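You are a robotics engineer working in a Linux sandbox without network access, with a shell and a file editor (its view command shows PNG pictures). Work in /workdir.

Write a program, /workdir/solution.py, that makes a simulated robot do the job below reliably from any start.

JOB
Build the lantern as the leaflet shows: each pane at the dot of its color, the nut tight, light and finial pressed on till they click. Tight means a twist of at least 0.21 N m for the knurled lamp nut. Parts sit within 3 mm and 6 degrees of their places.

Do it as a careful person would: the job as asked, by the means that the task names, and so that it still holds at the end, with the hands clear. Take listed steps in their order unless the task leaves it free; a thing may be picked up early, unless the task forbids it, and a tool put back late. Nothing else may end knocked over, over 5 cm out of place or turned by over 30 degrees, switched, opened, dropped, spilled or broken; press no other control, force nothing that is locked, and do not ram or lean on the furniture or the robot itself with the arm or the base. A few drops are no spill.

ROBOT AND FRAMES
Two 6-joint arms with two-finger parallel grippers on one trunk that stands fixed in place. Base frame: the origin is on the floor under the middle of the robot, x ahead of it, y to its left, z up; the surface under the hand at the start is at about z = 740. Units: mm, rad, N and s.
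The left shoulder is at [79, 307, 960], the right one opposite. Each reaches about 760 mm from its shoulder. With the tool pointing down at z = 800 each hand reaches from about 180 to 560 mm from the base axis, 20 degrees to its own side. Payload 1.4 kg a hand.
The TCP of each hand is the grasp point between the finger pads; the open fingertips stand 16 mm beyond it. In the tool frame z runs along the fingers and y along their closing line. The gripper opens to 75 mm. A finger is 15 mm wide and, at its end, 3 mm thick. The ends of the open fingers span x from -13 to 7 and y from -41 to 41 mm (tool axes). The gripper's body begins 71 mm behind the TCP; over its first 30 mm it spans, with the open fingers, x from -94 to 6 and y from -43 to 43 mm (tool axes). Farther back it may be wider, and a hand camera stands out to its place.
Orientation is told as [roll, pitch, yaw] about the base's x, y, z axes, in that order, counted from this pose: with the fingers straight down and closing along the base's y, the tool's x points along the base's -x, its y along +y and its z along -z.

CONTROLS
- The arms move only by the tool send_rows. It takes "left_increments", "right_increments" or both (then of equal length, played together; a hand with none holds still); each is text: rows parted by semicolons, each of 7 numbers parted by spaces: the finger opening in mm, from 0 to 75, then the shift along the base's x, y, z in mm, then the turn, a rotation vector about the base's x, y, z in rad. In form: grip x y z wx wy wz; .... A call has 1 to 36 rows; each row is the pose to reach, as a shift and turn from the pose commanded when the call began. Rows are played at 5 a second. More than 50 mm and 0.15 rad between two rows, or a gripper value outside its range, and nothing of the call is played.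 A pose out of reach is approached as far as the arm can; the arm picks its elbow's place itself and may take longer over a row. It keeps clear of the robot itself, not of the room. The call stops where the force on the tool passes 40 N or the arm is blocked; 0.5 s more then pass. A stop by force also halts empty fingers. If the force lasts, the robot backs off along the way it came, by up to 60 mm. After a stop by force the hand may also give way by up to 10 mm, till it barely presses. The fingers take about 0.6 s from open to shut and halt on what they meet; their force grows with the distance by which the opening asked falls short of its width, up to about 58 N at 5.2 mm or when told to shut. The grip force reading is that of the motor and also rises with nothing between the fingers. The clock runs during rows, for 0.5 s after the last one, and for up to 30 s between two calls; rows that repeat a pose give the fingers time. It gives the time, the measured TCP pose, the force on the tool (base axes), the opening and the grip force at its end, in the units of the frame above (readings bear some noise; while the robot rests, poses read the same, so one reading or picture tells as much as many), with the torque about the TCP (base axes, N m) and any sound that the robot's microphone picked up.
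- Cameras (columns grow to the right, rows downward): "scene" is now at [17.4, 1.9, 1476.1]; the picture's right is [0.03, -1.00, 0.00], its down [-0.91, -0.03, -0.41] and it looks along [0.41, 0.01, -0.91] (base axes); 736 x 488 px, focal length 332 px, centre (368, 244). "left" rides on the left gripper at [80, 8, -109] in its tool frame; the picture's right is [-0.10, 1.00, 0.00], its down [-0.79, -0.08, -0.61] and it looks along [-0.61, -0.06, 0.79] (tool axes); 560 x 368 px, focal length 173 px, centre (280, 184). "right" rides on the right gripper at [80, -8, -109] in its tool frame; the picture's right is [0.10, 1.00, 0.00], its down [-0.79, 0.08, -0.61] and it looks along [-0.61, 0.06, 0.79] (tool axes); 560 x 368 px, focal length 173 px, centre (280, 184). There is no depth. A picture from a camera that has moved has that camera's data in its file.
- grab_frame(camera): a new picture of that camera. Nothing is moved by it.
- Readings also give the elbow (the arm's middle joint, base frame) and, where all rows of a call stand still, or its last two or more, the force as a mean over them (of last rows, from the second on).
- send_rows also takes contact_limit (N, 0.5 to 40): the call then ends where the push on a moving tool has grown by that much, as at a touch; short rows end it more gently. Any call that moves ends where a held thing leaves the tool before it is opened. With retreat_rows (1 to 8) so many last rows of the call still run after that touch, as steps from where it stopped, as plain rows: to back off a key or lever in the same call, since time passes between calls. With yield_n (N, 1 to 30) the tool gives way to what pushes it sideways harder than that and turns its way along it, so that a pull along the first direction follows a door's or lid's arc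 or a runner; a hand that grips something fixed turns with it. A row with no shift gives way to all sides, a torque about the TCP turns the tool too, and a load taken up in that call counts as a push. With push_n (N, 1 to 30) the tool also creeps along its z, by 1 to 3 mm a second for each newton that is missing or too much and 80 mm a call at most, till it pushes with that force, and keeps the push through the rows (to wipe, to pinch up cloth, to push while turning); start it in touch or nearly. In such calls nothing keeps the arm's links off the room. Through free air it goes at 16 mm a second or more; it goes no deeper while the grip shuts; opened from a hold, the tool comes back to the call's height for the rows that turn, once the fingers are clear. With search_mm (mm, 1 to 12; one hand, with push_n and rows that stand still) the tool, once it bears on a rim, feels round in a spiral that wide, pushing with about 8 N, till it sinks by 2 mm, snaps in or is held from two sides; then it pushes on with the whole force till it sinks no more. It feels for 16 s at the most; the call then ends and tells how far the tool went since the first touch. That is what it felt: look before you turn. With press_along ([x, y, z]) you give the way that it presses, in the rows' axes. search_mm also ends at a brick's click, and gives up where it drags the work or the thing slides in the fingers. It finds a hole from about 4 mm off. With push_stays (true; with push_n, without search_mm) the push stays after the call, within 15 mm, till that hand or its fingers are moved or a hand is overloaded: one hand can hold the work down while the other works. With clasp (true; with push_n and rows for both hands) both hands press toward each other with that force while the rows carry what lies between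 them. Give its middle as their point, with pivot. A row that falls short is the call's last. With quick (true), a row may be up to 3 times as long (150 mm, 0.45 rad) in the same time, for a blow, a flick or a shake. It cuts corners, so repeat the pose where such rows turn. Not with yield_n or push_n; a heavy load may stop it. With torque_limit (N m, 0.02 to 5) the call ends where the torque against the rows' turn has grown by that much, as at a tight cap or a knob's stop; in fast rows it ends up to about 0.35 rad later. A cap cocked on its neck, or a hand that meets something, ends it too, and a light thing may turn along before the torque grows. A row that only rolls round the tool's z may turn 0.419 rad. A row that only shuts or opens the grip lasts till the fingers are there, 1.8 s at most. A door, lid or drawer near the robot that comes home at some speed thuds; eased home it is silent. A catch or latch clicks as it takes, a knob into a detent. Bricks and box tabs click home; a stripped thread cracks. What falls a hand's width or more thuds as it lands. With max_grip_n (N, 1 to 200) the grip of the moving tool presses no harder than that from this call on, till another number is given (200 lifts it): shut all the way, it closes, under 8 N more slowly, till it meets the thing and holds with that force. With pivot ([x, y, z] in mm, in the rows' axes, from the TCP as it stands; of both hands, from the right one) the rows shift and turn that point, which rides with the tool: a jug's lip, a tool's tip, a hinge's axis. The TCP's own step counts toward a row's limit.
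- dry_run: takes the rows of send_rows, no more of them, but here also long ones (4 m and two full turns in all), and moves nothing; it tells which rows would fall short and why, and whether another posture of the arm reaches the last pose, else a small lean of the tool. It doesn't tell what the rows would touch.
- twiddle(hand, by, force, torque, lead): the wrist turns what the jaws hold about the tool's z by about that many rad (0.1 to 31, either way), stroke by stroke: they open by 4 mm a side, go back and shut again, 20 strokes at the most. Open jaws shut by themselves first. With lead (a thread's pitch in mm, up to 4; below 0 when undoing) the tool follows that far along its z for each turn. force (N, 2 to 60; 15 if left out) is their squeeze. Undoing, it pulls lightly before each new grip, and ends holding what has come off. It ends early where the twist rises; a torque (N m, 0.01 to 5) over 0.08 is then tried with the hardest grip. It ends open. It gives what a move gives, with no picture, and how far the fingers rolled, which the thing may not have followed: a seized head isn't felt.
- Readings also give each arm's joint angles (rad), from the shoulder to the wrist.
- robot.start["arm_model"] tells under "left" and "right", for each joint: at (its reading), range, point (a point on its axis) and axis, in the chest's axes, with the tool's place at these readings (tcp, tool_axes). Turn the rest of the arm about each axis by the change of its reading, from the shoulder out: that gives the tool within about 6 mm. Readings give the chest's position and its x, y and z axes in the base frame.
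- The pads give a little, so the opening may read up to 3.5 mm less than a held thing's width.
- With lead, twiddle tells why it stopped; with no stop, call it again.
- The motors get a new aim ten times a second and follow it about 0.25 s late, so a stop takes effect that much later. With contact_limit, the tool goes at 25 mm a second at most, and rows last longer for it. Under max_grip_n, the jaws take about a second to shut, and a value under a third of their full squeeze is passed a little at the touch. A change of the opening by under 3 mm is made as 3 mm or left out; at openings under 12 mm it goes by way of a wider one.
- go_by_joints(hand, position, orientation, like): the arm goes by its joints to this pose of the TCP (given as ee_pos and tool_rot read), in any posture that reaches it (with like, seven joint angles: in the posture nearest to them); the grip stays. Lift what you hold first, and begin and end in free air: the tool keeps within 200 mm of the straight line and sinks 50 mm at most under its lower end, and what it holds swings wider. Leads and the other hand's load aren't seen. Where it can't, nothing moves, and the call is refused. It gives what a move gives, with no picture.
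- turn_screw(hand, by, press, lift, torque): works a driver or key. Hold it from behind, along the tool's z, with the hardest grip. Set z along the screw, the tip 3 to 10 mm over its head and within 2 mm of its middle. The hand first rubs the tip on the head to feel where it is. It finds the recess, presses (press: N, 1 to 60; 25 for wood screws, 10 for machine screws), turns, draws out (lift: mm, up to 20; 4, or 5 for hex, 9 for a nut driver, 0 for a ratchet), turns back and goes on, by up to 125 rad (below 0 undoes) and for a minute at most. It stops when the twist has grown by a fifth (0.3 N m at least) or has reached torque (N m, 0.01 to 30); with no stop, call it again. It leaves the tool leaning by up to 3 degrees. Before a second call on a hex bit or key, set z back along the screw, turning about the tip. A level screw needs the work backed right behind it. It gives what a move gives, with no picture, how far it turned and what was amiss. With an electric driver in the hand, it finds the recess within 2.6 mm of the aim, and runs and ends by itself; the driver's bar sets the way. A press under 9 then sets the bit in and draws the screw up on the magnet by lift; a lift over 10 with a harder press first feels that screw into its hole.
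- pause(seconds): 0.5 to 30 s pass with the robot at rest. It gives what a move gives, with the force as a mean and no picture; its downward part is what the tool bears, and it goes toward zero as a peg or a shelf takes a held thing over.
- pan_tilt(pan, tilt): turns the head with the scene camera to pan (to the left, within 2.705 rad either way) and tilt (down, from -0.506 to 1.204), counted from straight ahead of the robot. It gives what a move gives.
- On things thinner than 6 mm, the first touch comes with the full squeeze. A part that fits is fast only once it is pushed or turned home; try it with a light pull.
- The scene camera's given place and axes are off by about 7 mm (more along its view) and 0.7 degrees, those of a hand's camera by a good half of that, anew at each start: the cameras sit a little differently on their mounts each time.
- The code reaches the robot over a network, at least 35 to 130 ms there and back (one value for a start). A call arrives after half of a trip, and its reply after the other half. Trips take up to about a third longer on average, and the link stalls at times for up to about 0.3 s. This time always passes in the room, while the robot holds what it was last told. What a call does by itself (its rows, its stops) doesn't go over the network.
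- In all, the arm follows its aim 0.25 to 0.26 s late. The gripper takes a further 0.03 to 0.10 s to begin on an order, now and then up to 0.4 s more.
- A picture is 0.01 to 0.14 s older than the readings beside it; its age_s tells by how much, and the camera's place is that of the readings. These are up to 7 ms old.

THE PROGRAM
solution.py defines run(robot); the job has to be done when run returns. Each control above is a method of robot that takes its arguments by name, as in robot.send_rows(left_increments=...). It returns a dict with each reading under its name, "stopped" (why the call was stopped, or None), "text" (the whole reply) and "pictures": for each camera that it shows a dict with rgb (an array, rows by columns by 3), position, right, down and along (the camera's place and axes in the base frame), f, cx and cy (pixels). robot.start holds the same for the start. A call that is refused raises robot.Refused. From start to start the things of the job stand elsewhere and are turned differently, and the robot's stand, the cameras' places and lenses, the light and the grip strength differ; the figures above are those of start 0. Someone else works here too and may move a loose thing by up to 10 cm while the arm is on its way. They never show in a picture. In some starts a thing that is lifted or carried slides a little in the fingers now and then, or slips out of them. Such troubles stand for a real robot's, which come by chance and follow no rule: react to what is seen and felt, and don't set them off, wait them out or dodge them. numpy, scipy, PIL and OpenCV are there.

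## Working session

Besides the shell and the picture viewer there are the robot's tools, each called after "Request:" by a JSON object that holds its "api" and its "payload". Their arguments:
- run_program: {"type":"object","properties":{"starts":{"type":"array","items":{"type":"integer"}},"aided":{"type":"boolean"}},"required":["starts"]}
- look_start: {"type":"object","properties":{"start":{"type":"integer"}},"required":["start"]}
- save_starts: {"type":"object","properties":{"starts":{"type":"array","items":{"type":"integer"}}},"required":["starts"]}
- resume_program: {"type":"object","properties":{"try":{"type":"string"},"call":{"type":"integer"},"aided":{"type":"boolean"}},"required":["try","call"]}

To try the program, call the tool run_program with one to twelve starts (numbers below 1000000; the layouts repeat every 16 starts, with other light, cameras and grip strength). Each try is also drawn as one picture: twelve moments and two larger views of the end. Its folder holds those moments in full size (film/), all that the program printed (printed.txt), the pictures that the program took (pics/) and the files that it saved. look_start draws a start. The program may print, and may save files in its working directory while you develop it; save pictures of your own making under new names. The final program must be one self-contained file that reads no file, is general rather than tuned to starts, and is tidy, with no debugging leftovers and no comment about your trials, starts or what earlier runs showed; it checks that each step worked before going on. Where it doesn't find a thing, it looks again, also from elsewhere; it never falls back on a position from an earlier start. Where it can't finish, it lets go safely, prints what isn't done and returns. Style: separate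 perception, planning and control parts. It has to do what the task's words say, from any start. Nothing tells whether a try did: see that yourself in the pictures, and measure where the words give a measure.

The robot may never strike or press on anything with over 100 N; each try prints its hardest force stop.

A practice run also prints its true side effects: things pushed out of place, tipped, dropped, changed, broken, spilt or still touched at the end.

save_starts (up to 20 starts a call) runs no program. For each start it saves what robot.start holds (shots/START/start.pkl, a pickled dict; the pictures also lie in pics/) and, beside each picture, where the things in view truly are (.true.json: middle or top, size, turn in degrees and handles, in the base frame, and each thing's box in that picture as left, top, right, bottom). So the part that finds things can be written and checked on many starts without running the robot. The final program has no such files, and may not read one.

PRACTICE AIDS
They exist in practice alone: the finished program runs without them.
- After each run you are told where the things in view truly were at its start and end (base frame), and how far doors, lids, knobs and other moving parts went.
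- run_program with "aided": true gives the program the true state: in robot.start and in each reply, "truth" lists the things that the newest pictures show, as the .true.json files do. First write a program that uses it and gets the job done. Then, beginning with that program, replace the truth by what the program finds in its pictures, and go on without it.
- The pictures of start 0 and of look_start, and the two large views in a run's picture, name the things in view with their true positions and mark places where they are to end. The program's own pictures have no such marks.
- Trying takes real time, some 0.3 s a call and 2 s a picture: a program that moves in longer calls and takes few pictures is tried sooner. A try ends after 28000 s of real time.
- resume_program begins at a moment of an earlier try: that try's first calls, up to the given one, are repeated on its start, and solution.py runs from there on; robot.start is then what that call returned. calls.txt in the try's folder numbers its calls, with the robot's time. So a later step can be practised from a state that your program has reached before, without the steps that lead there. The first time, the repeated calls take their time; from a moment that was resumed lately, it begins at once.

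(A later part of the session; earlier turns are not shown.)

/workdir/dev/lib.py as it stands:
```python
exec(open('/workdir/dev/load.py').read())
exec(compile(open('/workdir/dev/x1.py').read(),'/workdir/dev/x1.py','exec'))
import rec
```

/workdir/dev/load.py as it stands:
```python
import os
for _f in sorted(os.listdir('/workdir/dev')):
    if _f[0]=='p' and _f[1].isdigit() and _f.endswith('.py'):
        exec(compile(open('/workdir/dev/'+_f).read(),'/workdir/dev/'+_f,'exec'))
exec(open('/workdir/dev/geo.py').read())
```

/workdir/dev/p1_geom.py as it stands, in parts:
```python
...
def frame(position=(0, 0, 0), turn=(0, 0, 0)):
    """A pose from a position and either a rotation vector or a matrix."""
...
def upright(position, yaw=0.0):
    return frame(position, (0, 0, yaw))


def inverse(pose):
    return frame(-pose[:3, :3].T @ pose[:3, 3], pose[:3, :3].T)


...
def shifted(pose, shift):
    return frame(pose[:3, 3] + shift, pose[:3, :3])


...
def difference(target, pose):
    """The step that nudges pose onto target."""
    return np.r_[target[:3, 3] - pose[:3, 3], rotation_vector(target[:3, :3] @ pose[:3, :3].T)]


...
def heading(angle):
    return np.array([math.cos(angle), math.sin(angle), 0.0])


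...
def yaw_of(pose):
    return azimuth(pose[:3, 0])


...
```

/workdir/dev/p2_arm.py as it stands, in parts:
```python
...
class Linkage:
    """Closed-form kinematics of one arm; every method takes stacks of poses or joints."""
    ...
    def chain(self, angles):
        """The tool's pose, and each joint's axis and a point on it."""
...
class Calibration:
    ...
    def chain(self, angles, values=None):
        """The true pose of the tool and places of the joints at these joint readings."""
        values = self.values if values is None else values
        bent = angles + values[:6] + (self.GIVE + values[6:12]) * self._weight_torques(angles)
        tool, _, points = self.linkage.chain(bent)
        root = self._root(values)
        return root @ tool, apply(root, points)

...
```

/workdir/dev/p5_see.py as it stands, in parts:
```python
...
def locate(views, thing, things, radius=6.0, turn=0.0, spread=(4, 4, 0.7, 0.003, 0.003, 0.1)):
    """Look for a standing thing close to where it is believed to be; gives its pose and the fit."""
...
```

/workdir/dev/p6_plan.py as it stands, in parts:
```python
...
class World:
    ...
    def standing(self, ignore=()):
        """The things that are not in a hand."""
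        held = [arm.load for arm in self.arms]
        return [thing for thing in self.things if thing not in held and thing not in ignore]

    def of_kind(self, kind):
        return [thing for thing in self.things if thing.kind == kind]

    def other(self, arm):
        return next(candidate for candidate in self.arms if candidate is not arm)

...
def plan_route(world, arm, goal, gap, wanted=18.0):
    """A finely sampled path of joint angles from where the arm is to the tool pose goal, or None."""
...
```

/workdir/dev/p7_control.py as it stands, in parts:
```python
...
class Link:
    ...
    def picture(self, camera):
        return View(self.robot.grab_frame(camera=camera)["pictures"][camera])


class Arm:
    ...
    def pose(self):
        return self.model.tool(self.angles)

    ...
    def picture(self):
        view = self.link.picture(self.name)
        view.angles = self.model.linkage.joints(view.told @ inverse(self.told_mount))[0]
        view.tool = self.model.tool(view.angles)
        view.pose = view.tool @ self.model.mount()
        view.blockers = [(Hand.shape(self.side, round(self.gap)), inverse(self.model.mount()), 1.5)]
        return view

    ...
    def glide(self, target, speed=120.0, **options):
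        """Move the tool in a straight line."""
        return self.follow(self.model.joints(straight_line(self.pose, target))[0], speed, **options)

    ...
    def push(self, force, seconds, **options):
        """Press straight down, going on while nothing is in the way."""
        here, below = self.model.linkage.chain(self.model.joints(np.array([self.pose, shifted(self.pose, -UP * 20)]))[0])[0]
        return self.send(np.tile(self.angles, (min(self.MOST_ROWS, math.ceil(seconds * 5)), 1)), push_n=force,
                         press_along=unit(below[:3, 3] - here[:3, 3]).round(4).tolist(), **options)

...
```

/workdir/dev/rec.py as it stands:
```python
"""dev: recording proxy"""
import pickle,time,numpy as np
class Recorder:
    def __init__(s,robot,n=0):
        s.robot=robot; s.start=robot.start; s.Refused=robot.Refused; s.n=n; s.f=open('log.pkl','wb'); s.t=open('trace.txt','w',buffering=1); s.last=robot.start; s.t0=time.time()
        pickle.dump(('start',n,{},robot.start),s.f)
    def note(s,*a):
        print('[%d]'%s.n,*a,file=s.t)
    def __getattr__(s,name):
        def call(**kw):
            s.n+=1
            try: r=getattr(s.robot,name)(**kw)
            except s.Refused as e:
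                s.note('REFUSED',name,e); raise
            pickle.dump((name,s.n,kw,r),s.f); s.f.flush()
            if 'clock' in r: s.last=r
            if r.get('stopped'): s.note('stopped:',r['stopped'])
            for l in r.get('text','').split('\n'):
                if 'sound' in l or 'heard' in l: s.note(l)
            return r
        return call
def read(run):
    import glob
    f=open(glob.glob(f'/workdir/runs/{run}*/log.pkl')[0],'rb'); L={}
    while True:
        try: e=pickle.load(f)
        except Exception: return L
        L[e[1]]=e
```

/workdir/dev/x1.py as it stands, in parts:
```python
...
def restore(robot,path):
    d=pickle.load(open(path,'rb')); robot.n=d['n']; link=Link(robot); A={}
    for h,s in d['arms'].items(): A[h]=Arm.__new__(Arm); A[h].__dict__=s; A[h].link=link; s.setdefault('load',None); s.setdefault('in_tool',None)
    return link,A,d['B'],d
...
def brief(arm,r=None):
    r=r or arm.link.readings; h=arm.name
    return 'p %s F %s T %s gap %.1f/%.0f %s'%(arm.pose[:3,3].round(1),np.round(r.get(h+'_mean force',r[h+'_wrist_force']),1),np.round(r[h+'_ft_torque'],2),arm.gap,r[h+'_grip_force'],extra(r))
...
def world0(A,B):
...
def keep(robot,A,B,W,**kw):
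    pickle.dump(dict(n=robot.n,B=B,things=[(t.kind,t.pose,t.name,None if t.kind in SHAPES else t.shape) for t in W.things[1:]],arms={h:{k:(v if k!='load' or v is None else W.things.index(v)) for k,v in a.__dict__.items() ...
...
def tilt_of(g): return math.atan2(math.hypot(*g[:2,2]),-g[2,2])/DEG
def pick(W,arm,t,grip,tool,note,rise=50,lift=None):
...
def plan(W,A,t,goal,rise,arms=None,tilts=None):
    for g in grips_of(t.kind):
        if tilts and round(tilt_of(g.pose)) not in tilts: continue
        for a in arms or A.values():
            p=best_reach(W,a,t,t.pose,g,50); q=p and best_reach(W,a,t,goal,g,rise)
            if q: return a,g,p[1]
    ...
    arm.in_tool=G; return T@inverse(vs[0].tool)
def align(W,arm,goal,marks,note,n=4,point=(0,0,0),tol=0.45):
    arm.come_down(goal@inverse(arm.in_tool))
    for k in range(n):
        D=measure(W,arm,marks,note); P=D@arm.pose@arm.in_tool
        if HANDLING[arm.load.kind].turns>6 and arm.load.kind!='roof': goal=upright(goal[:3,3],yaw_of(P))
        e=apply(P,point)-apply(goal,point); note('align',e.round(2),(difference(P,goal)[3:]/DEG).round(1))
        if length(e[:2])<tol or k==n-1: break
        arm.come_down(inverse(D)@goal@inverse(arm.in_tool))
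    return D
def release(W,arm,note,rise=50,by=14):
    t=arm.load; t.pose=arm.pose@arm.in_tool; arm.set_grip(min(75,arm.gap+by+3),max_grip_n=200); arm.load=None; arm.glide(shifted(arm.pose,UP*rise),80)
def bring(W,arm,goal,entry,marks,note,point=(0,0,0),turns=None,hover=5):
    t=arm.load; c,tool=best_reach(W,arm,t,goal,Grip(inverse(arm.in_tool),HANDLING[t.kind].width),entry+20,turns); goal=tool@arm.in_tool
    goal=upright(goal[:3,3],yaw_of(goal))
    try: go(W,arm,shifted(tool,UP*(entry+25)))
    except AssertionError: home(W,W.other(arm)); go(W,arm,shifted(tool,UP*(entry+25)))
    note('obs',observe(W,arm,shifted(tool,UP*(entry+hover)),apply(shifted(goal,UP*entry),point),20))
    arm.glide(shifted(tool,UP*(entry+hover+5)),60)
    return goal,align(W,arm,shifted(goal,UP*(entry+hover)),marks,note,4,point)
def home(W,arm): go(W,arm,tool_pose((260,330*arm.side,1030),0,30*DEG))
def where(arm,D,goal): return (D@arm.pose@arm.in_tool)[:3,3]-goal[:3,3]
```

```bash
cd /workdir; cut -c1-150 runs/017*/trace.txt | head -34; python3 - <<'E'
import sys; sys.path.insert(0,'/workdir/dev')
from lib import *
out=pickle.load(open('runs/017_start0/k.pkl','rb')); lk=Linkage(-1,(0.2,0.2,960.1)); X=[];Y=[]
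for seq in out:
    x=[];y=[]
    for c,q,F,T,d in seq:
        P,ax,pt=lk.chain(q); tau=(np.cross(ax,P[:3,3]-pt)*1e-3)@np.array(F)+ax@np.array(T); x.append(q-c); y.append(tau)
    x=np.array(x);y=np.array(y); X.append(x-x.mean(0)); Y.append(y-y.mean(0))
    print('K',((Y[-1]**2).sum(0)/(X[-1]*Y[-1]).sum(0)).round(0),'range',np.ptp(y,axis=0))
X=np.vstack(X);Y=np.vstack(Y); K=(Y*Y).sum(0)/(X*Y).sum(0); print(K,(X-Y/K).std(0)*1e3)
E
```

```text
[50] (0, 0, 0) [-0.1 -0.1 -0.1] ([0.08, -0.49, 3.59], [-0.07, 0.09, 0.08])
[51] (0, 0, -1.5) [-0.2 -0.7 -1.7] ([-0.98, -1.97, 5.77], [-0.07, 0.07, 0.07])
[52] (0, 0, -3.0) [-0.6 -0.5 -2. ] ([-0.82, -2.15, 8.15], [-0.04, 0.11, 0.12])
[53] (0, 0, -4.5) [-0.7 -0.7 -2.3] ([-4.01, -7.08, 10.72], [0.04, 0.06, 0.09])
[54] (0, 0, -6.0) [-0.9 -0.6 -2.7] ([-6.67, -11.98, 14.29], [0.13, 0.02, 0.11])
[55] (0, 0, -7.5) [-0.8 -0.4 -3. ] ([-7.46, -12.54, 18.07], [0.13, 0.05, 0.11])
[56] (-1.5, 0, -7.5) [-1.1 -0.3 -2.9] ([-2.79, -6.23, 17.24], [0.02, 0.2, 0.09])
[57] (-3, 0, -7.5) [-1.6 -0.3 -2.9] ([-0.87, -3.64, 16.42], [-0.01, 0.17, 0.11])
[58] (-3, -1.5, -7.5) [-1.3 -0.5 -2.9] ([-1.49, -2.88, 15.96], [0.0, 0.13, 0.04])
[59] (-3, -3, -7.5) [-0.8 -1.  -2.9] ([-0.73, -1.7, 13.51], [0.0, 0.08, 0.1])
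[60] (-1.5, -3, -7.5) [ 0.3 -1.5 -3.1] ([-4.17, -5.76, 13.68], [0.07, -0.04, 0.07])
[61] (0, -3, -7.5) [ 1.2 -1.9 -3. ] ([-7.73, -10.5, 13.98], [0.05, -0.01, 0.02])
[62] (0, -1.5, -7.5) [ 0.8 -1.5 -3.1] ([-7.76, -11.63, 15.9], [0.13, -0.01, 0.02])
[63] (0, 0, -7.5) [ 0.6 -1.3 -3.2] ([-8.37, -12.22, 16.93], [0.12, 0.0, 0.07])
[68] (0, 0, 0) [ 0.3  0.3 -0.4] ([-1.63, -1.48, 2.59], [-0.09, 0.01, -0.06])
[69] (0, 0, -1.5) [-0.7  0.9 -0.6] ([1.73, 1.52, 4.57], [-0.04, -0.08, 0.0])
[70] (0, 0, -3.0) [-1.2  1.1 -0.8] ([2.62, 1.63, 5.89], [-0.08, -0.08, -0.01])
[71] (0, 0, -4.5) [-1.6  1.6 -0.8] ([2.33, 1.06, 6.9], [-0.05, -0.08, -0.04])
[72] (0, 0, -6.0) [-1.7  1.5 -1.3] ([1.5, -0.03, 9.05], [-0.04, -0.09, 0.01])
[73] (0, 0, -7.5) [-2.1  1.5 -1.7] ([1.59, -0.66, 10.82], [-0.03, -0.11, 0.02])
[74] (0, 0, -9.0) [-2.2  1.5 -1.9] ([1.56, -1.33, 12.83], [-0.03, -0.15, -0.01])
[75] (0, 0, -10.5) [-2.4  1.5 -2.2] ([1.44, -2.26, 13.88], [0.04, -0.15, 0.01])
[76] (0, 0, -12.0) [-2.1  1.4 -2.8] ([-5.62, -9.99, 16.3], [0.12, -0.27, 0.04])
[77] (-1.5, 0, -12.0) [-2.6  1.5 -2.6] ([3.22, -2.75, 16.61], [0.01, -0.19, 0.04])
[78] (-3, 0, -12.0) [-2.9  1.7 -2.8] ([3.42, -3.73, 17.24], [0.09, -0.18, 0.07])
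[79] (-3, -1.5, -12.0) [-2.9  1.6 -2.9] ([3.51, -3.28, 17.4], [0.02, -0.18, 0.09])
[80] (-3, -3, -12.0) [-2.6  1.2 -2.9] ([3.65, -2.52, 16.51], [0.01, -0.09, 0.08])
[81] (-1.5, -3, -12.0) [-2.2  1.  -3. ] ([-5.17, -9.22, 16.25], [0.12, -0.24, 0.02])
[82] (0, -3, -12.0) [-2.   0.9 -3. ] ([-5.95, -9.8, 16.44], [0.13, -0.25, -0.01])
[83] (0, -1.5, -12.0) [-2.2  1.3 -2.7] ([-5.6, -10.49, 15.46], [0.13, -0.23, 0.02])
[84] (0, 0, -12.0) [-2.5  1.5 -2.8] ([-4.54, -11.39, 16.54], [0.2, -0.2, 0.03])
[85] skip (350, 130) 50 50
[89] (0, 0, 0) [0.2 0.1 0. ] ([-7.02, -3.85, 2.32], [0.0, 0.06, 0.05])
[90] (0, 0, -1.5) [-0.6  0.3 -1.8] ([-5.69, -3.37, 2.44], [-0.02, 0.09, 0.07])
K [402. 868. 643. 418. 279. -80.] range [0.853 5.826 4.222 2.502 0.152 0.167]
K [ 472.  444. 1291. 5858.   40.  128.] range [2.701 7.959 4.883 2.689 0.721 0.496]
K [ 590.  834.  528. -345. -239.   44.] range [1.014 8.131 6.579 2.837 0.214 0.172]
K [  471.   825.   388. -1793.    41.   336.] range [3.833 7.454 5.15  2.428 0.662 0.439]
K [337. 485. 347. 458. 116.  32.] range [1.112 4.57  3.237 1.369 0.566 0.257]
[  462.873   668.233   542.142 -3377.251    48.225   127.084] [1.317 2.897 3.069 7.733 7.857 2.371]
```

```bash
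cd /workdir; python3 - <<'E'
import sys; sys.path.insert(0,'/workdir/dev')
from lib import *
np.set_printoptions(precision=2)
out=pickle.load(open('runs/017_start0/k.pkl','rb')); lk=Linkage(-1,(0.2,0.2,960.1)); X=[];Y=[]
for seq in out[:3]:
    print(seq[0][0])
    for c,q,F,T,d in seq:
        P,ax,pt=lk.chain(q); tau=(np.cross(ax,P[:3,3]-pt)*1e-3)@np.array(F)+ax@np.array(T); print(d,((c-seq[0][0])*1e3).round(0),((q-c)*1e3).round(0),tau)
E
```

```text
[ 0.99  0.88  1.55  0.12 -0.07  0.17]
(0, 0, 0) [0. 0. 0. 0. 0. 0.] [-0.  1. -2.  3.  0.  0.] [-0.1  -1.63 -0.84 -0.16  0.   -0.07]
(0, 0, -1.5) [ 0.  3.  0. -4.  0.  0.] [-0.  0. -2.  6. -1.  0.] [-0.08 -2.37 -0.83  0.03 -0.02 -0.08]
(0, 0, -3.0) [ 0.  7.  1. -8.  0.  0.] [ 1. -2. -2.  9. -2.  1.] [-0.15 -3.56 -1.52 -0.19  0.   -0.1 ]
(0, 0, -4.5) [  0.  10.   1. -12.   0.   0.] [ 2. -6. -0. 10. -5.  1.] [-0.24 -3.75 -0.2   0.79 -0.05 -0.11]
(0, 0, -6.0) [  0.  14.   2. -16.   0.   0.] [ 2. -7. -4. 19. -4.  2.] [-0.49 -4.51  0.7   1.61 -0.14 -0.17]
(0, 0, -7.5) [  0.  17.   2. -19.   0.   0.] [ 3. -9. -8. 25. -7.  2.] [-0.31 -6.21 -0.08  1.48 -0.09 -0.15]
(-1.5, 0, -7.5) [  3.  15.   7. -22.  -1.   2.] [  2.  -7. -11.  25.  -8.  -0.] [-0.52 -7.23 -2.58 -0.04 -0.09 -0.07]
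(-3, 0, -7.5) [  5.  12.  12. -24.  -3.   4.] [  2.  -8.  -8.  18. -13.  -4.] [-0.57 -7.46 -3.52 -0.69 -0.15 -0.09]
(-3, -1.5, -7.5) [  4.   8.  20. -28.  -2.   3.] [  3.  -4. -16.  23. -15.  -0.] [-0.15 -7.32 -3.52 -0.74 -0.05 -0.01]
(-3, -3, -7.5) [  2.   4.  28. -32.  -1.   2.] [  4.  -5.  -7.   4. -16.  -0.] [-0.08 -6.4  -3.35 -0.89 -0.03 -0.06]
(-1.5, -3, -7.5) [ -1.   7.  23. -30.   0.  -1.] [  4.  -7.  -4.   2. -17.   2.] [ 0.19 -5.52 -1.55  0.15 -0.02 -0.08]
(0, -3, -7.5) [ -4.   9.  18. -28.   2.  -3.] [  5.  -8.  -4.   6. -18.   3.] [ 0.28 -4.43  0.6   1.49  0.   -0.07]
(0, -1.5, -7.5) [ -2.  13.  10. -24.   1.  -1.] [  4.  -8.  -5.  15. -18.   3.] [-0.03 -5.27  0.32  1.48 -0.08 -0.07]
(0, 0, -7.5) [  0.  17.   2. -19.   0.   0.] [  2.  -8.  -8.  24. -16.   2.] [ 0.11 -5.61  0.33  1.62 -0.02 -0.11]
[ 0.88  1.02  1.22  0.59  0.51 -0.87]
(0, 0, 0) [0. 0. 0. 0. 0. 0.] [ 0.  2. -3.  2.  0. -6.] [ 0.21 -0.77  0.11  0.47  0.15  0.17]
(0, 0, -1.5) [ 0.  3.  1. -4.  0.  0.] [ 1. -0. -2.  3.  5. -7.] [-0.31 -2.76 -2.04 -0.75  0.05 -0.11]
(0, 0, -3.0) [ 0.  6.  2. -7.  0.  0.] [ 0. -4.  1.  2. 10. -6.] [-0.67 -3.52 -2.59 -0.93 -0.02 -0.13]
(0, 0, -4.5) [  0.   9.   2. -11.   0.   0.] [ 1. -6. -1.  6. 13. -6.] [-0.74 -3.92 -2.68 -0.86  0.03 -0.09]
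(0, 0, -6.0) [  0.  12.   3. -15.   0.   0.] [-1. -9.  1.  6. 19. -6.] [-0.65 -4.73 -2.81 -0.65  0.18 -0.08]
(0, 0, -7.5) [  0.  15.   4. -18.   0.   0.] [ -1. -11.   2.   8.  22.  -7.] [-0.86 -5.54 -3.16 -0.65  0.2  -0.09]
(0, 0, -9.0) [  0.  18.   4. -22.   0.   0.] [ -2. -12.  -2.  15.  23.  -8.] [-1.07 -6.46 -3.55 -0.63  0.21 -0.07]
(0, 0, -10.5) [  0.  21.   5. -25.   0.   0.] [ -2. -17.   3.  12.  24.  -6.] [-1.27 -6.87 -3.62 -0.56  0.25 -0.08]
(0, 0, -12.0) [  0.  24.   5. -29.   0.   0.] [ -4. -15.  -4.  21.  28.  -7.] [-0.41 -6.06 -0.84  1.64  0.61  0.22]
(-1.5, 0, -12.0) [  2.  20.  14. -35.  -1.   3.] [ -5. -17.  -1.  15.  30.  -8.] [-2.15 -8.38 -4.63 -0.86  0.09 -0.18]
(-3, 0, -12.0) [  5.  16.  22. -40.  -1.   5.] [ -7. -13.  -7.  18.  31. -12.] [-2.49 -8.62 -4.64 -0.81  0.07 -0.21]
(-3, -1.5, -12.0) [  3.  11.  31. -43.  -1.   3.] [ -5. -13.  -7.  12.  30.  -8.] [-2.38 -8.73 -4.77 -0.87  0.07 -0.23]
(-3, -3, -12.0) [  1.   7.  39. -47.  -0.   1.] [ -4. -14.  -4.   3.  30.  -6.] [-2.23 -8.36 -4.71 -0.94  0.13 -0.19]
(-1.5, -3, -12.0) [ -2.  11.  31. -41.   0.  -2.] [ -4. -14.  -2.   4.  32.  -5.] [-0.41 -6.19 -1.1   1.4   0.65  0.21]
(0, -3, -12.0) [ -4.  15.  23. -36.   1.  -4.] [ -2. -17.   5.  -0.  33.  -2.] [-0.27 -6.1  -0.84  1.59  0.7   0.27]
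(0, -1.5, -12.0) [ -2.  19.  14. -32.   1.  -2.] [ -4. -17.   1.   9.  34.  -5.] [-0.58 -5.55 -0.46  1.75  0.56  0.25]
(0, 0, -12.0) [  0.  24.   5. -29.   0.   0.] [ -5. -18.   4.  12.  34.  -5.] [-1.29 -6.11 -0.79  1.68  0.47  0.22]
[ 0.55  0.89  1.47  0.38 -0.03  0.1 ]
(0, 0, 0) [0. 0. 0. 0. 0. 0.] [-0.  1. -1.  1.  0. -0.] [ 0.23  0.57  2.37  1.83  0.11 -0.05]
(0, 0, -1.5) [ 0.  3.  1. -4.  0.  0.] [ 1.  1. -1.  2. -0.  1.] [ 0.11  0.28  1.88  1.53  0.07 -0.08]
(0, 0, -3.0) [ 0.  6.  2. -8.  0.  0.] [ 1.  0. -3.  4. -0.  1.] [ 0.06 -0.45  1.94  1.78 -0.01 -0.11]
(0, 0, -4.5) [  0.   9.   2. -12.   0.   0.] [ 1. -1. -6. 11.  0.  1.] [ 0.2  -0.96  1.76  1.81  0.06 -0.07]
(0, 0, -6.0) [  0.  13.   3. -16.   0.   0.] [ 1. -4. -6. 14.  0.  1.] [ 0.24 -1.74  1.67  2.01  0.1  -0.07]
(0, 0, -7.5) [  0.  16.   4. -20.   0.   0.] [ 1. -6. -9. 21.  0.  1.] [ 0.11 -2.89  0.86  1.76  0.08 -0.11]
(0, 0, -9.0) [  0.  19.   5. -24.   0.   0.] [ 1. -7. -9. 22.  0.  1.] [ 0.27 -4.63 -0.4   1.32  0.13 -0.05]
(0, 0, -10.5) [  0.  22.   5. -27.   0.   0.] [  1. -10.  -8.  25.   0.   1.] [-0.05 -5.61 -0.92  1.27 -0.01 -0.08]
(-1.5, 0, -10.5) [  2.  18.  14. -32.  -1.   2.] [  1.  -8. -16.  29.   1.  -1.] [ 0.02 -7.56 -3.86 -0.47  0.04 -0.07]
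(-3, 0, -10.5) [  3.  14.  22. -36.  -1.   3.] [ -1.  -8. -14.  22.   1.  -2.] [-0.08 -7.53 -4.21 -0.8  -0.02 -0.02]
(-3, -1.5, -10.5) [  1.  11.  27. -38.  -0.   1.] [  1.  -7. -14.  18.   0.   0.] [ 0.1  -7.25 -4.05 -0.76  0.03 -0.04]
(-3, -3, -10.5) [ -2.   9.  33. -41.   1.  -2.] [  1.  -6. -16.  17.  -1.   3.] [ 0.55 -7.22 -4.1  -0.83  0.1  -0.02]
(-1.5, -3, -10.5) [ -4.  13.  24. -37.   2.  -4.] [  2. -10.  -8.  13.   1.   4.] [ 0.93 -5.49 -0.93  1.14  0.2   0.06]
(0, -3, -10.5) [ -5.  17.  16. -33.   2.  -5.] [  2. -10.  -8.  18.   3.   6.] [ 0.92 -5.02 -0.05  1.74  0.16  0.04]
(0, -1.5, -10.5) [ -3.  20.  10. -30.   1.  -3.] [  0. -11.  -8.  21.   4.   3.] [ 0.42 -5.47 -0.28  1.71  0.06  0.03]
(0, 0, -10.5) [  0.  22.   5. -27.   0.   0.] [ -2. -10. -11.  27.   6.   0.] [ 0.11 -5.44 -0.19  1.8   0.   -0.08]
```

```bash
cd /workdir; cat >> dev/x1.py <<'E'
def heard(link): return [l for l in link.readings['text'].split('\n') if l.startswith('heard')]
def lantern(W): return [t for t in W.things if t.kind=='base' or getattr(t,'fitted',False) or t.name.startswith('+')]
def move_lantern(W,M):
    b=W.of_kind('base')[0]; P=M@b.pose; P=upright((*P[:2,3],b.pose[2,3]),yaw_of(P)); M=P@inverse(b.pose)
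    for t in lantern(W): t.pose=M@t.pose
    return M
def install(W,A,t,local,entry,note,arms=None,point=(0,0,0),marks=None,force=5,tilts=None,lift=None,stop=False):
    base=W.of_kind('base')[0]; goal=base.pose@local
    if not any(a.load for a in A.values()):
        arm,g,tool=plan(W,A,t,goal,entry+20,arms,tilts); note('PLAN',t.name,arm.name,tilt_of(g.pose))
        if plan_route(W,arm,shifted(tool,UP*50),g.opening) is None: home(W,W.other(arm))
        pick(W,arm,t,g,tool,note,50,lift)
    arm=[a for a in A.values() if a.load][0]
    marks=[base]+(marks or [])
    goal,D=bring(W,arm,goal,entry,marks,note,point)
    if stop: return arm,goal,D
    return finish(W,arm,goal,D,entry,marks,note,point,force)
def finish(W,arm,goal,D,entry,marks,note,point=(0,0,0),force=5):
    t=arm.load
    for attempt in range(4):
        z=entry+5
        while True:
            arm.push(force,min(5.2,z/15+0.8)); w=where(arm,D,goal); note('push',w.round(1),brief(arm))
            if w[2]>z-3 or w[2]<1.5: break
            z=w[2]
        if w[2]<2.5: break
        arm.picture(); W.other(arm).picture()
        if w[2]<entry-35: break
        arm.glide(shifted(arm.pose,UP*(entry+8-w[2])),40); D=align(W,arm,shifted(goal,UP*(entry+5)),marks,note,4,point)
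    arm.picture(); W.other(arm).picture()
    release(W,arm,note,max(50,min(entry+10,120) if t.kind in('light','tube') else 0)); t.pose=goal; t.name='+'+t.name
    move_lantern(W,inverse(D)); v=arm.picture(); P,f=locate([v],W.of_kind('base')[0],W.standing(),6); note('base',np.round(f.support,2),difference(P,W.of_kind('base')[0].pose).round(3)); move_lantern(W,P@inverse(W.of_kind('base')[0].pose))
E
sed -i 's/n=4,point=(0,0,0),tol=0.45/n=4,point=(0,0,0),tol=0.6/' dev/x1.py
cat > solution.py <<'E'
import sys; sys.path.insert(0,'/workdir/dev')
from lib import *
def run(robot):
    robot=rec.Recorder(robot); note=robot.note
    link,A,B,_=restore(robot,'/workdir/runs/007_start0/ck46.pkl'); L,R=A['left'],A['right']; W=world0(A,B)
    install(W,A,W.of_kind('light')[0],np.eye(4),ROD_TIP,note,[R],force=6); keep(robot,A,B,W)
    install(W,A,W.of_kind('tube')[0],frame(UP*15.5),ROD_TIP-15.5,note,[R],force=3); keep(robot,A,B,W)
    for a,k in zip((-30,-90,30,210,90,150),(0,1,2,3,4,5)):
        install(W,A,W.of_kind('post')[k],upright(heading(a*DEG)*68,a*DEG),16,note,[L],(0,0,-16)); keep(robot,A,B,W)
E
```

```text
(no output)
```

Request:
{"api": "resume_program", "payload": {"try": "007_start0", "call": 46}}

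```text
start 0: the program crashed; ended at 287 s after 133 calls; force stops 0; side effects: glow post3 is still touched; glow base is still touched; glow base does not stay where it was left; glow light does not stay where it was left; glow post3 does not stay where it was left; picture: runs/018_start0/film.png
truly, at the start (base frame, mm): diffuser tube middle [516.0, -374.0, 770.0], turned 14.0 degrees; lantern post middle [415.0, 251.0, 807.0], turned -75.0 degrees; lantern post middle [427.0, 204.0, 807.0], turned -75.0 degrees; lantern post middle [439.0, 158.0, 807.0], turned -75.0 degrees; lantern post middle [461.0, 263.0, 807.0], turned -75.0 degrees; lantern post middle [473.0, 217.0, 807.0], turned -75.0 degrees; lantern post middle [486.0, 170.0, 807.0], turned -75.0 degrees; red resin pane middle [437.0, -234.0, 793.0], turned 12.0 degrees; orange resin pane middle [416.0, -134.0, 793.0], turned 12.0 degrees; yellow resin pane middle [452.0, -300.0, 793.0], turned 12.0 degrees; green resin pane middle [430.0, -200.0, 793.0], turned 12.0 degrees; blue resin pane middle [445.0, -267.0, 793.0], turned 12.0 degrees; purple resin pane middle [423.0, -167.0, 793.0], turned 12.0 degrees; lantern roof middle [257.0, 257.0, 751.0], turned -31.0 degrees; roof cap middle [239.0, -102.0, 745.0], turned -145.0 degrees; resin bead middle [402.0, -376.0, 749.0], turned -157.0 degrees
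truly, at the end (base frame, mm): diffuser tube middle [351.0, -47.0, 831.0], turned 78.0 degrees; lantern post middle [414.0, -63.0, 809.0], turned -137.0 degrees; lantern post middle [447.0, 147.0, 807.0], turned -119.0 degrees; lantern post middle [411.0, 101.0, 812.0], turned -119.0 degrees; lantern post middle [370.0, -10.0, 852.0], turned -88.0 degrees; lantern post middle [489.0, 124.0, 807.0], turned -119.0 degrees; lantern post middle [466.0, 82.0, 807.0], turned -119.0 degrees; orange resin pane middle [417.0, -135.0, 793.0], turned 12.0 degrees; yellow resin pane middle [452.0, -301.0, 793.0], turned 12.0 degrees; green resin pane middle [431.0, -201.0, 793.0], turned 12.0 degrees; purple resin pane middle [424.0, -168.0, 793.0], turned 12.0 degrees; lantern roof middle [257.0, 257.0, 751.0], turned -31.0 degrees; roof cap middle [239.0, -102.0, 745.0], turned -145.0 degrees; resin bead middle [402.0, -376.0, 749.0], turned -157.0 degrees; lantern light middle [349.0, -43.0, 796.0], turned -73.0 degrees; knurled lamp nut middle [241.0, -182.0, 745.0], turned -138.0 degrees
Traceback (most recent call last):
  File "solution.py", line 9, in run
    install(W,A,W.of_kind('post')[k],upright(heading(a*DEG)*68,a*DEG),16,note,[L],(0,0,-16)); keep(robot,A,B,W)
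    ~~~~~~~^^^^^^^^^^^^^^^^^^^^^^^^^^^^^^^^^^^^^^^^^^^^^^^^^^^^^^^^^^^^^^^^^^^^^^^^^^^^^^^^^
  File "/workdir/dev/x1.py", line 154, in install
    goal,D=bring(W,arm,goal,entry,marks,note,point)
           ~~~~~^^^^^^^^^^^^^^^^^^^^^^^^^^^^^^^^^^^
  File "/workdir/dev/x1.py", line 137, in bring
    return goal,align(W,arm,shifted(goal,UP*(entry+hover)),marks,note,4,point)
                ~~~~~^^^^^^^^^^^^^^^^^^^^^^^^^^^^^^^^^^^^^^^^^^^^^^^^^^^^^^^^^
  File "/workdir/dev/x1.py", line 120, in align
    arm.come_down(goal@inverse(arm.in_tool))
    ~~~~~~~~~~~~~^^^^^^^^^^^^^^^^^^^^^^^^^^^
  File "/workdir/dev/p7_control.py", line 101, in come_down
    return self.send(self.angles + there - here + way * np.array([[0.7], [1], [1], [0.6], [0.25], [0], [0], [0]]))
           ~~~~~~~~~^^^^^^^^^^^^^^^^^^^^^^^^^^^^^^^^^^^^^^^^^^^^^^^^^^^^^^^^^^^^^^^^^^^^^^^^^^^^^^^^^^^^^^^^^^^^^^
  File "/workdir/dev/p7_control.py", line 72, in send
    stopped = self.link.call("send_rows", **{self.name + "_increments": text}, **options)["stopped"]
              ~~~~~~~~~~~~~~^^^^^^^^^^^^^^^^^^^^^^^^^^^^^^^^^^^^^^^^^^^^^^^^^^^^^^^^^^^^^
  File "/workdir/dev/p7_control.py", line 14, in call
    self.readings = getattr(self.robot, control)(**arguments)
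                    ~~~~~~~~~~~~~~~~~~~~~~~~~~~~^^^^^^^^^^^^^
  File "/workdir/dev/rec.py", line 12, in call
    try: r=getattr(s.robot,name)(**kw)
           ~~~~~~~~~~~~~~~~~~~~~^^^^^^
Refused: row 1 steps farther than a row can; nothing moved
```

```bash
cd /workdir; grep -v "  seen" runs/018*/trace.txt | cut -c1-150; tail -5 runs/018*/printed.txt
```

```text
[46] PLAN light right 55.0
[48] located light 0.52 [136] [ 0.8  -0.51 -0.77  0.    0.    0.  ]
[52] again 0.69 [111] [-0.09 -0.83  0.13 -0.   -0.    0.  ] miss [-1.  -0.4 -0.2]
[53] shut p [ 319.5 -191.5  760.4] F [-0.8 -0.6  5.1] T [-0.12  0.08 -0.02] gap 48.7/58 
[55] in hand 0.68 [98] [-0.604 -0.018  2.051  0.005 -0.    -0.007] p [ 318.8 -191.5  809.3] F [ 0.1  0.2 -5.2] T [-0.07 -0.06  0.  ] gap 48.7/58 
[57] obs [ 411.418   77.95  1005.24 ]
[61] align [0.23 1.7  0.21] [-0.5  0.2  0. ]
[64] align [-0.36  0.37 -0.42] [-0.   0.5  0. ]
[65] push [ 0.9 -0.7 92.9] p [357.6  -7.8 876.8] F [-0.3  0.1  3. ] T [-0.06  0.13  0.01] gap 48.7/58 
[66] push [ 1.2  1.1 16.4] p [357.9  -6.3 800.3] F [-0.4 -0.1  4.3] T [-0.13  0.12 -0.04] gap 48.7/58 
[67] push [ 1.  2. 17.] p [357.7  -5.6 800.8] F [-4.5 -5.2  7.6] T [ 0.05 -0.02  0.05] gap 48.7/58 
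[74] base [0.73] [-0.607  1.808  0.352 -0.    -0.001  0.007]
[74] checkpoint
[74] PLAN tube right 59.99999999999999
[76] located tube 0.61 [133] [ 1.12  1.32 -0.45 -0.    0.    0.  ]
[80] again 0.63 [82] [ 0.61  0.49  0.16 -0.   -0.    0.  ] miss [0.4 0.1 0.2]
[81] shut p [ 502.2 -385.9  794.2] F [ 0.  -0.2  2.7] T [0.03 0.11 0.03] gap 36.4/15 
[83] in hand 0.72 [62] [-0.616 -0.272  1.126  0.002 -0.02  -0.003] p [ 503.3 -385.6  842.4] F [ 0.  -0.2 -5.3] T [-0.03 -0.1   0.01] gap 36.4/16 
[85] obs [ 368.064  108.087 1023.305]
[89] align [-3.06  3.85  0.2 ] [ 0.1  1.  -0. ]
[92] align [ 0.4  -0.66  0.31] [-0.2  0.1  0. ]
[95] align [-0.02 -0.68 -0.91] [0.2 0.  0. ]
[98] align [-0.39  0.88  0.31] [0.3 0.1 0. ]
[99] push [-0.2  0.5 78.1] p [355.1  -6.1 911. ] F [-0.5  0.2  3.2] T [-0.02  0.15 -0.01] gap 36.4/15 
[100] push [ 4.1  4.3 13.5] p [358.5  -3.4 846.1] F [-0.8 -0.3  4.4] T [-0.08  0.05 -0.03] gap 36.4/15 
[101] push [ 8.6  8.8 12.5] p [361.8  -0.1 844.7] F [-4.3 -3.6  7.2] T [-0.02  0.06  0.  ] gap 36.4/15 
[108] base [0.64] [ 3.638  5.772  0.349 -0.    -0.     0.   ]
[108] checkpoint
[108] PLAN post left 35.0
[110] located post 0.65 [122] [-4.02  3.56 -0.09  0.   -0.    0.01]
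[114] again 0.61 [122] [ 0.06 -0.3  -0.52  0.   -0.   -0.02] miss [-1.  -0.4  0.4]
[115] shut p [406.1 248.4 838.4] F [-3.5 -0.   2. ] T [ 0.11  0.03 -0.01] gap 18.2/58 
[117] in hand 0.49 [130] [-1.046 -0.711  0.5    0.005  0.    -0.006] p [407.3 249.  886.2] F [-0.2 -0.8 -4.3] T [ 0.09 -0.1   0.08] gap 18.2/58 
[119] obs [ 356.375 -106.579  824.571]
[123] align [6.98 3.58 1.93] [-0.2 -1.3 -1.4]
[126] align [-0.43  0.21 -0.06] [-0.1 -0.  -0.5]
[127] push [-0.8 -0.7 14.8] p [425.6 -27.  855.1] F [-1.2  2.5  5.8] T [ 0.17 -0.02 -0.05] gap 18.2/58 
[128] push [-1.2 -1.2 14.6] p [425.4 -27.4 854.9] F [-0.5  2.5  7.2] T [ 0.15 -0.08 -0.05] gap 18.2/58 
[134] align [ 1.14  7.26 -1.07] [ 1.6 -0.7 -0.5]
[137] align [ 0.78  0.06 -0.85] [ 0.1 -0.  -0.4]
[140] align [ 0.8  -0.06  0.74] [-0.2 -0.1 -0. ]
[143] align [ 0.48 -0.88  1.03] [-0.1  0.1  0.1]
[144] push [-0.2 -0.8 14.7] p [426.1 -27.4 855. ] F [1.2 1.5 6.1] T [ 0.17 -0.08 -0.02] gap 18.2/58 
[145] push [-0.3 -1.3 14.6] p [426.1 -27.8 854.9] F [2.1 0.8 7.4] T [ 0.16 -0.03 -0.02] gap 18.2/58 
[151] align [ 0.92  7.48 -2.15] [ 1.7 -1.1 -0.5]
[154] align [ 0.97  0.19 -0.04] [ 0.2 -0.2 -0.4]
[157] align [ 0.57  1.32 -0.65] [ 0.4 -0.5  0.6]
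[160] align [-1.53 -1.39  1.57] [-0.2  0.9 -0.5]
[161] push [-2.8  0.2 -0.9] p [425.3 -27.1 839.4] F [-0.6  1.1  2.9] T [ 0.09  0.04 -0.03] gap 18.2/58 
[166] base [0.78] [-4.436 -1.647  1.617 -0.001 -0.001 -0.007]
[166] checkpoint
[166] PLAN post left 35.0
[168] located post 0.69 [109] [-2.74  2.5  -0.39  0.    0.   -0.02]
[172] again 0.68 [121] [ 1.43  0.07 -0.71  0.    0.    0.01] miss [-0.2  0.  -1.4]
[173] shut p [451.3 253.4 839.3] F [-3.1  0.2  3.4] T [-0.02  0.11  0.05] gap 18.2/58 
[175] in hand 0.64 [132] [-0.52  -0.092  0.472  0.001  0.013 -0.005] p [453.1 253.4 885.6] F [ 0.3 -0.5 -4.2] T [-0.03 -0.06  0.07] gap 18.2/59 
[177] obs [ 337.992 -152.385  878.457]
[179] REFUSED send_rows row 1 steps farther than a row can; nothing moved
           ~~~~~~~~~~~~^^
Refused: row 1 steps farther than a row can; nothing moved
```

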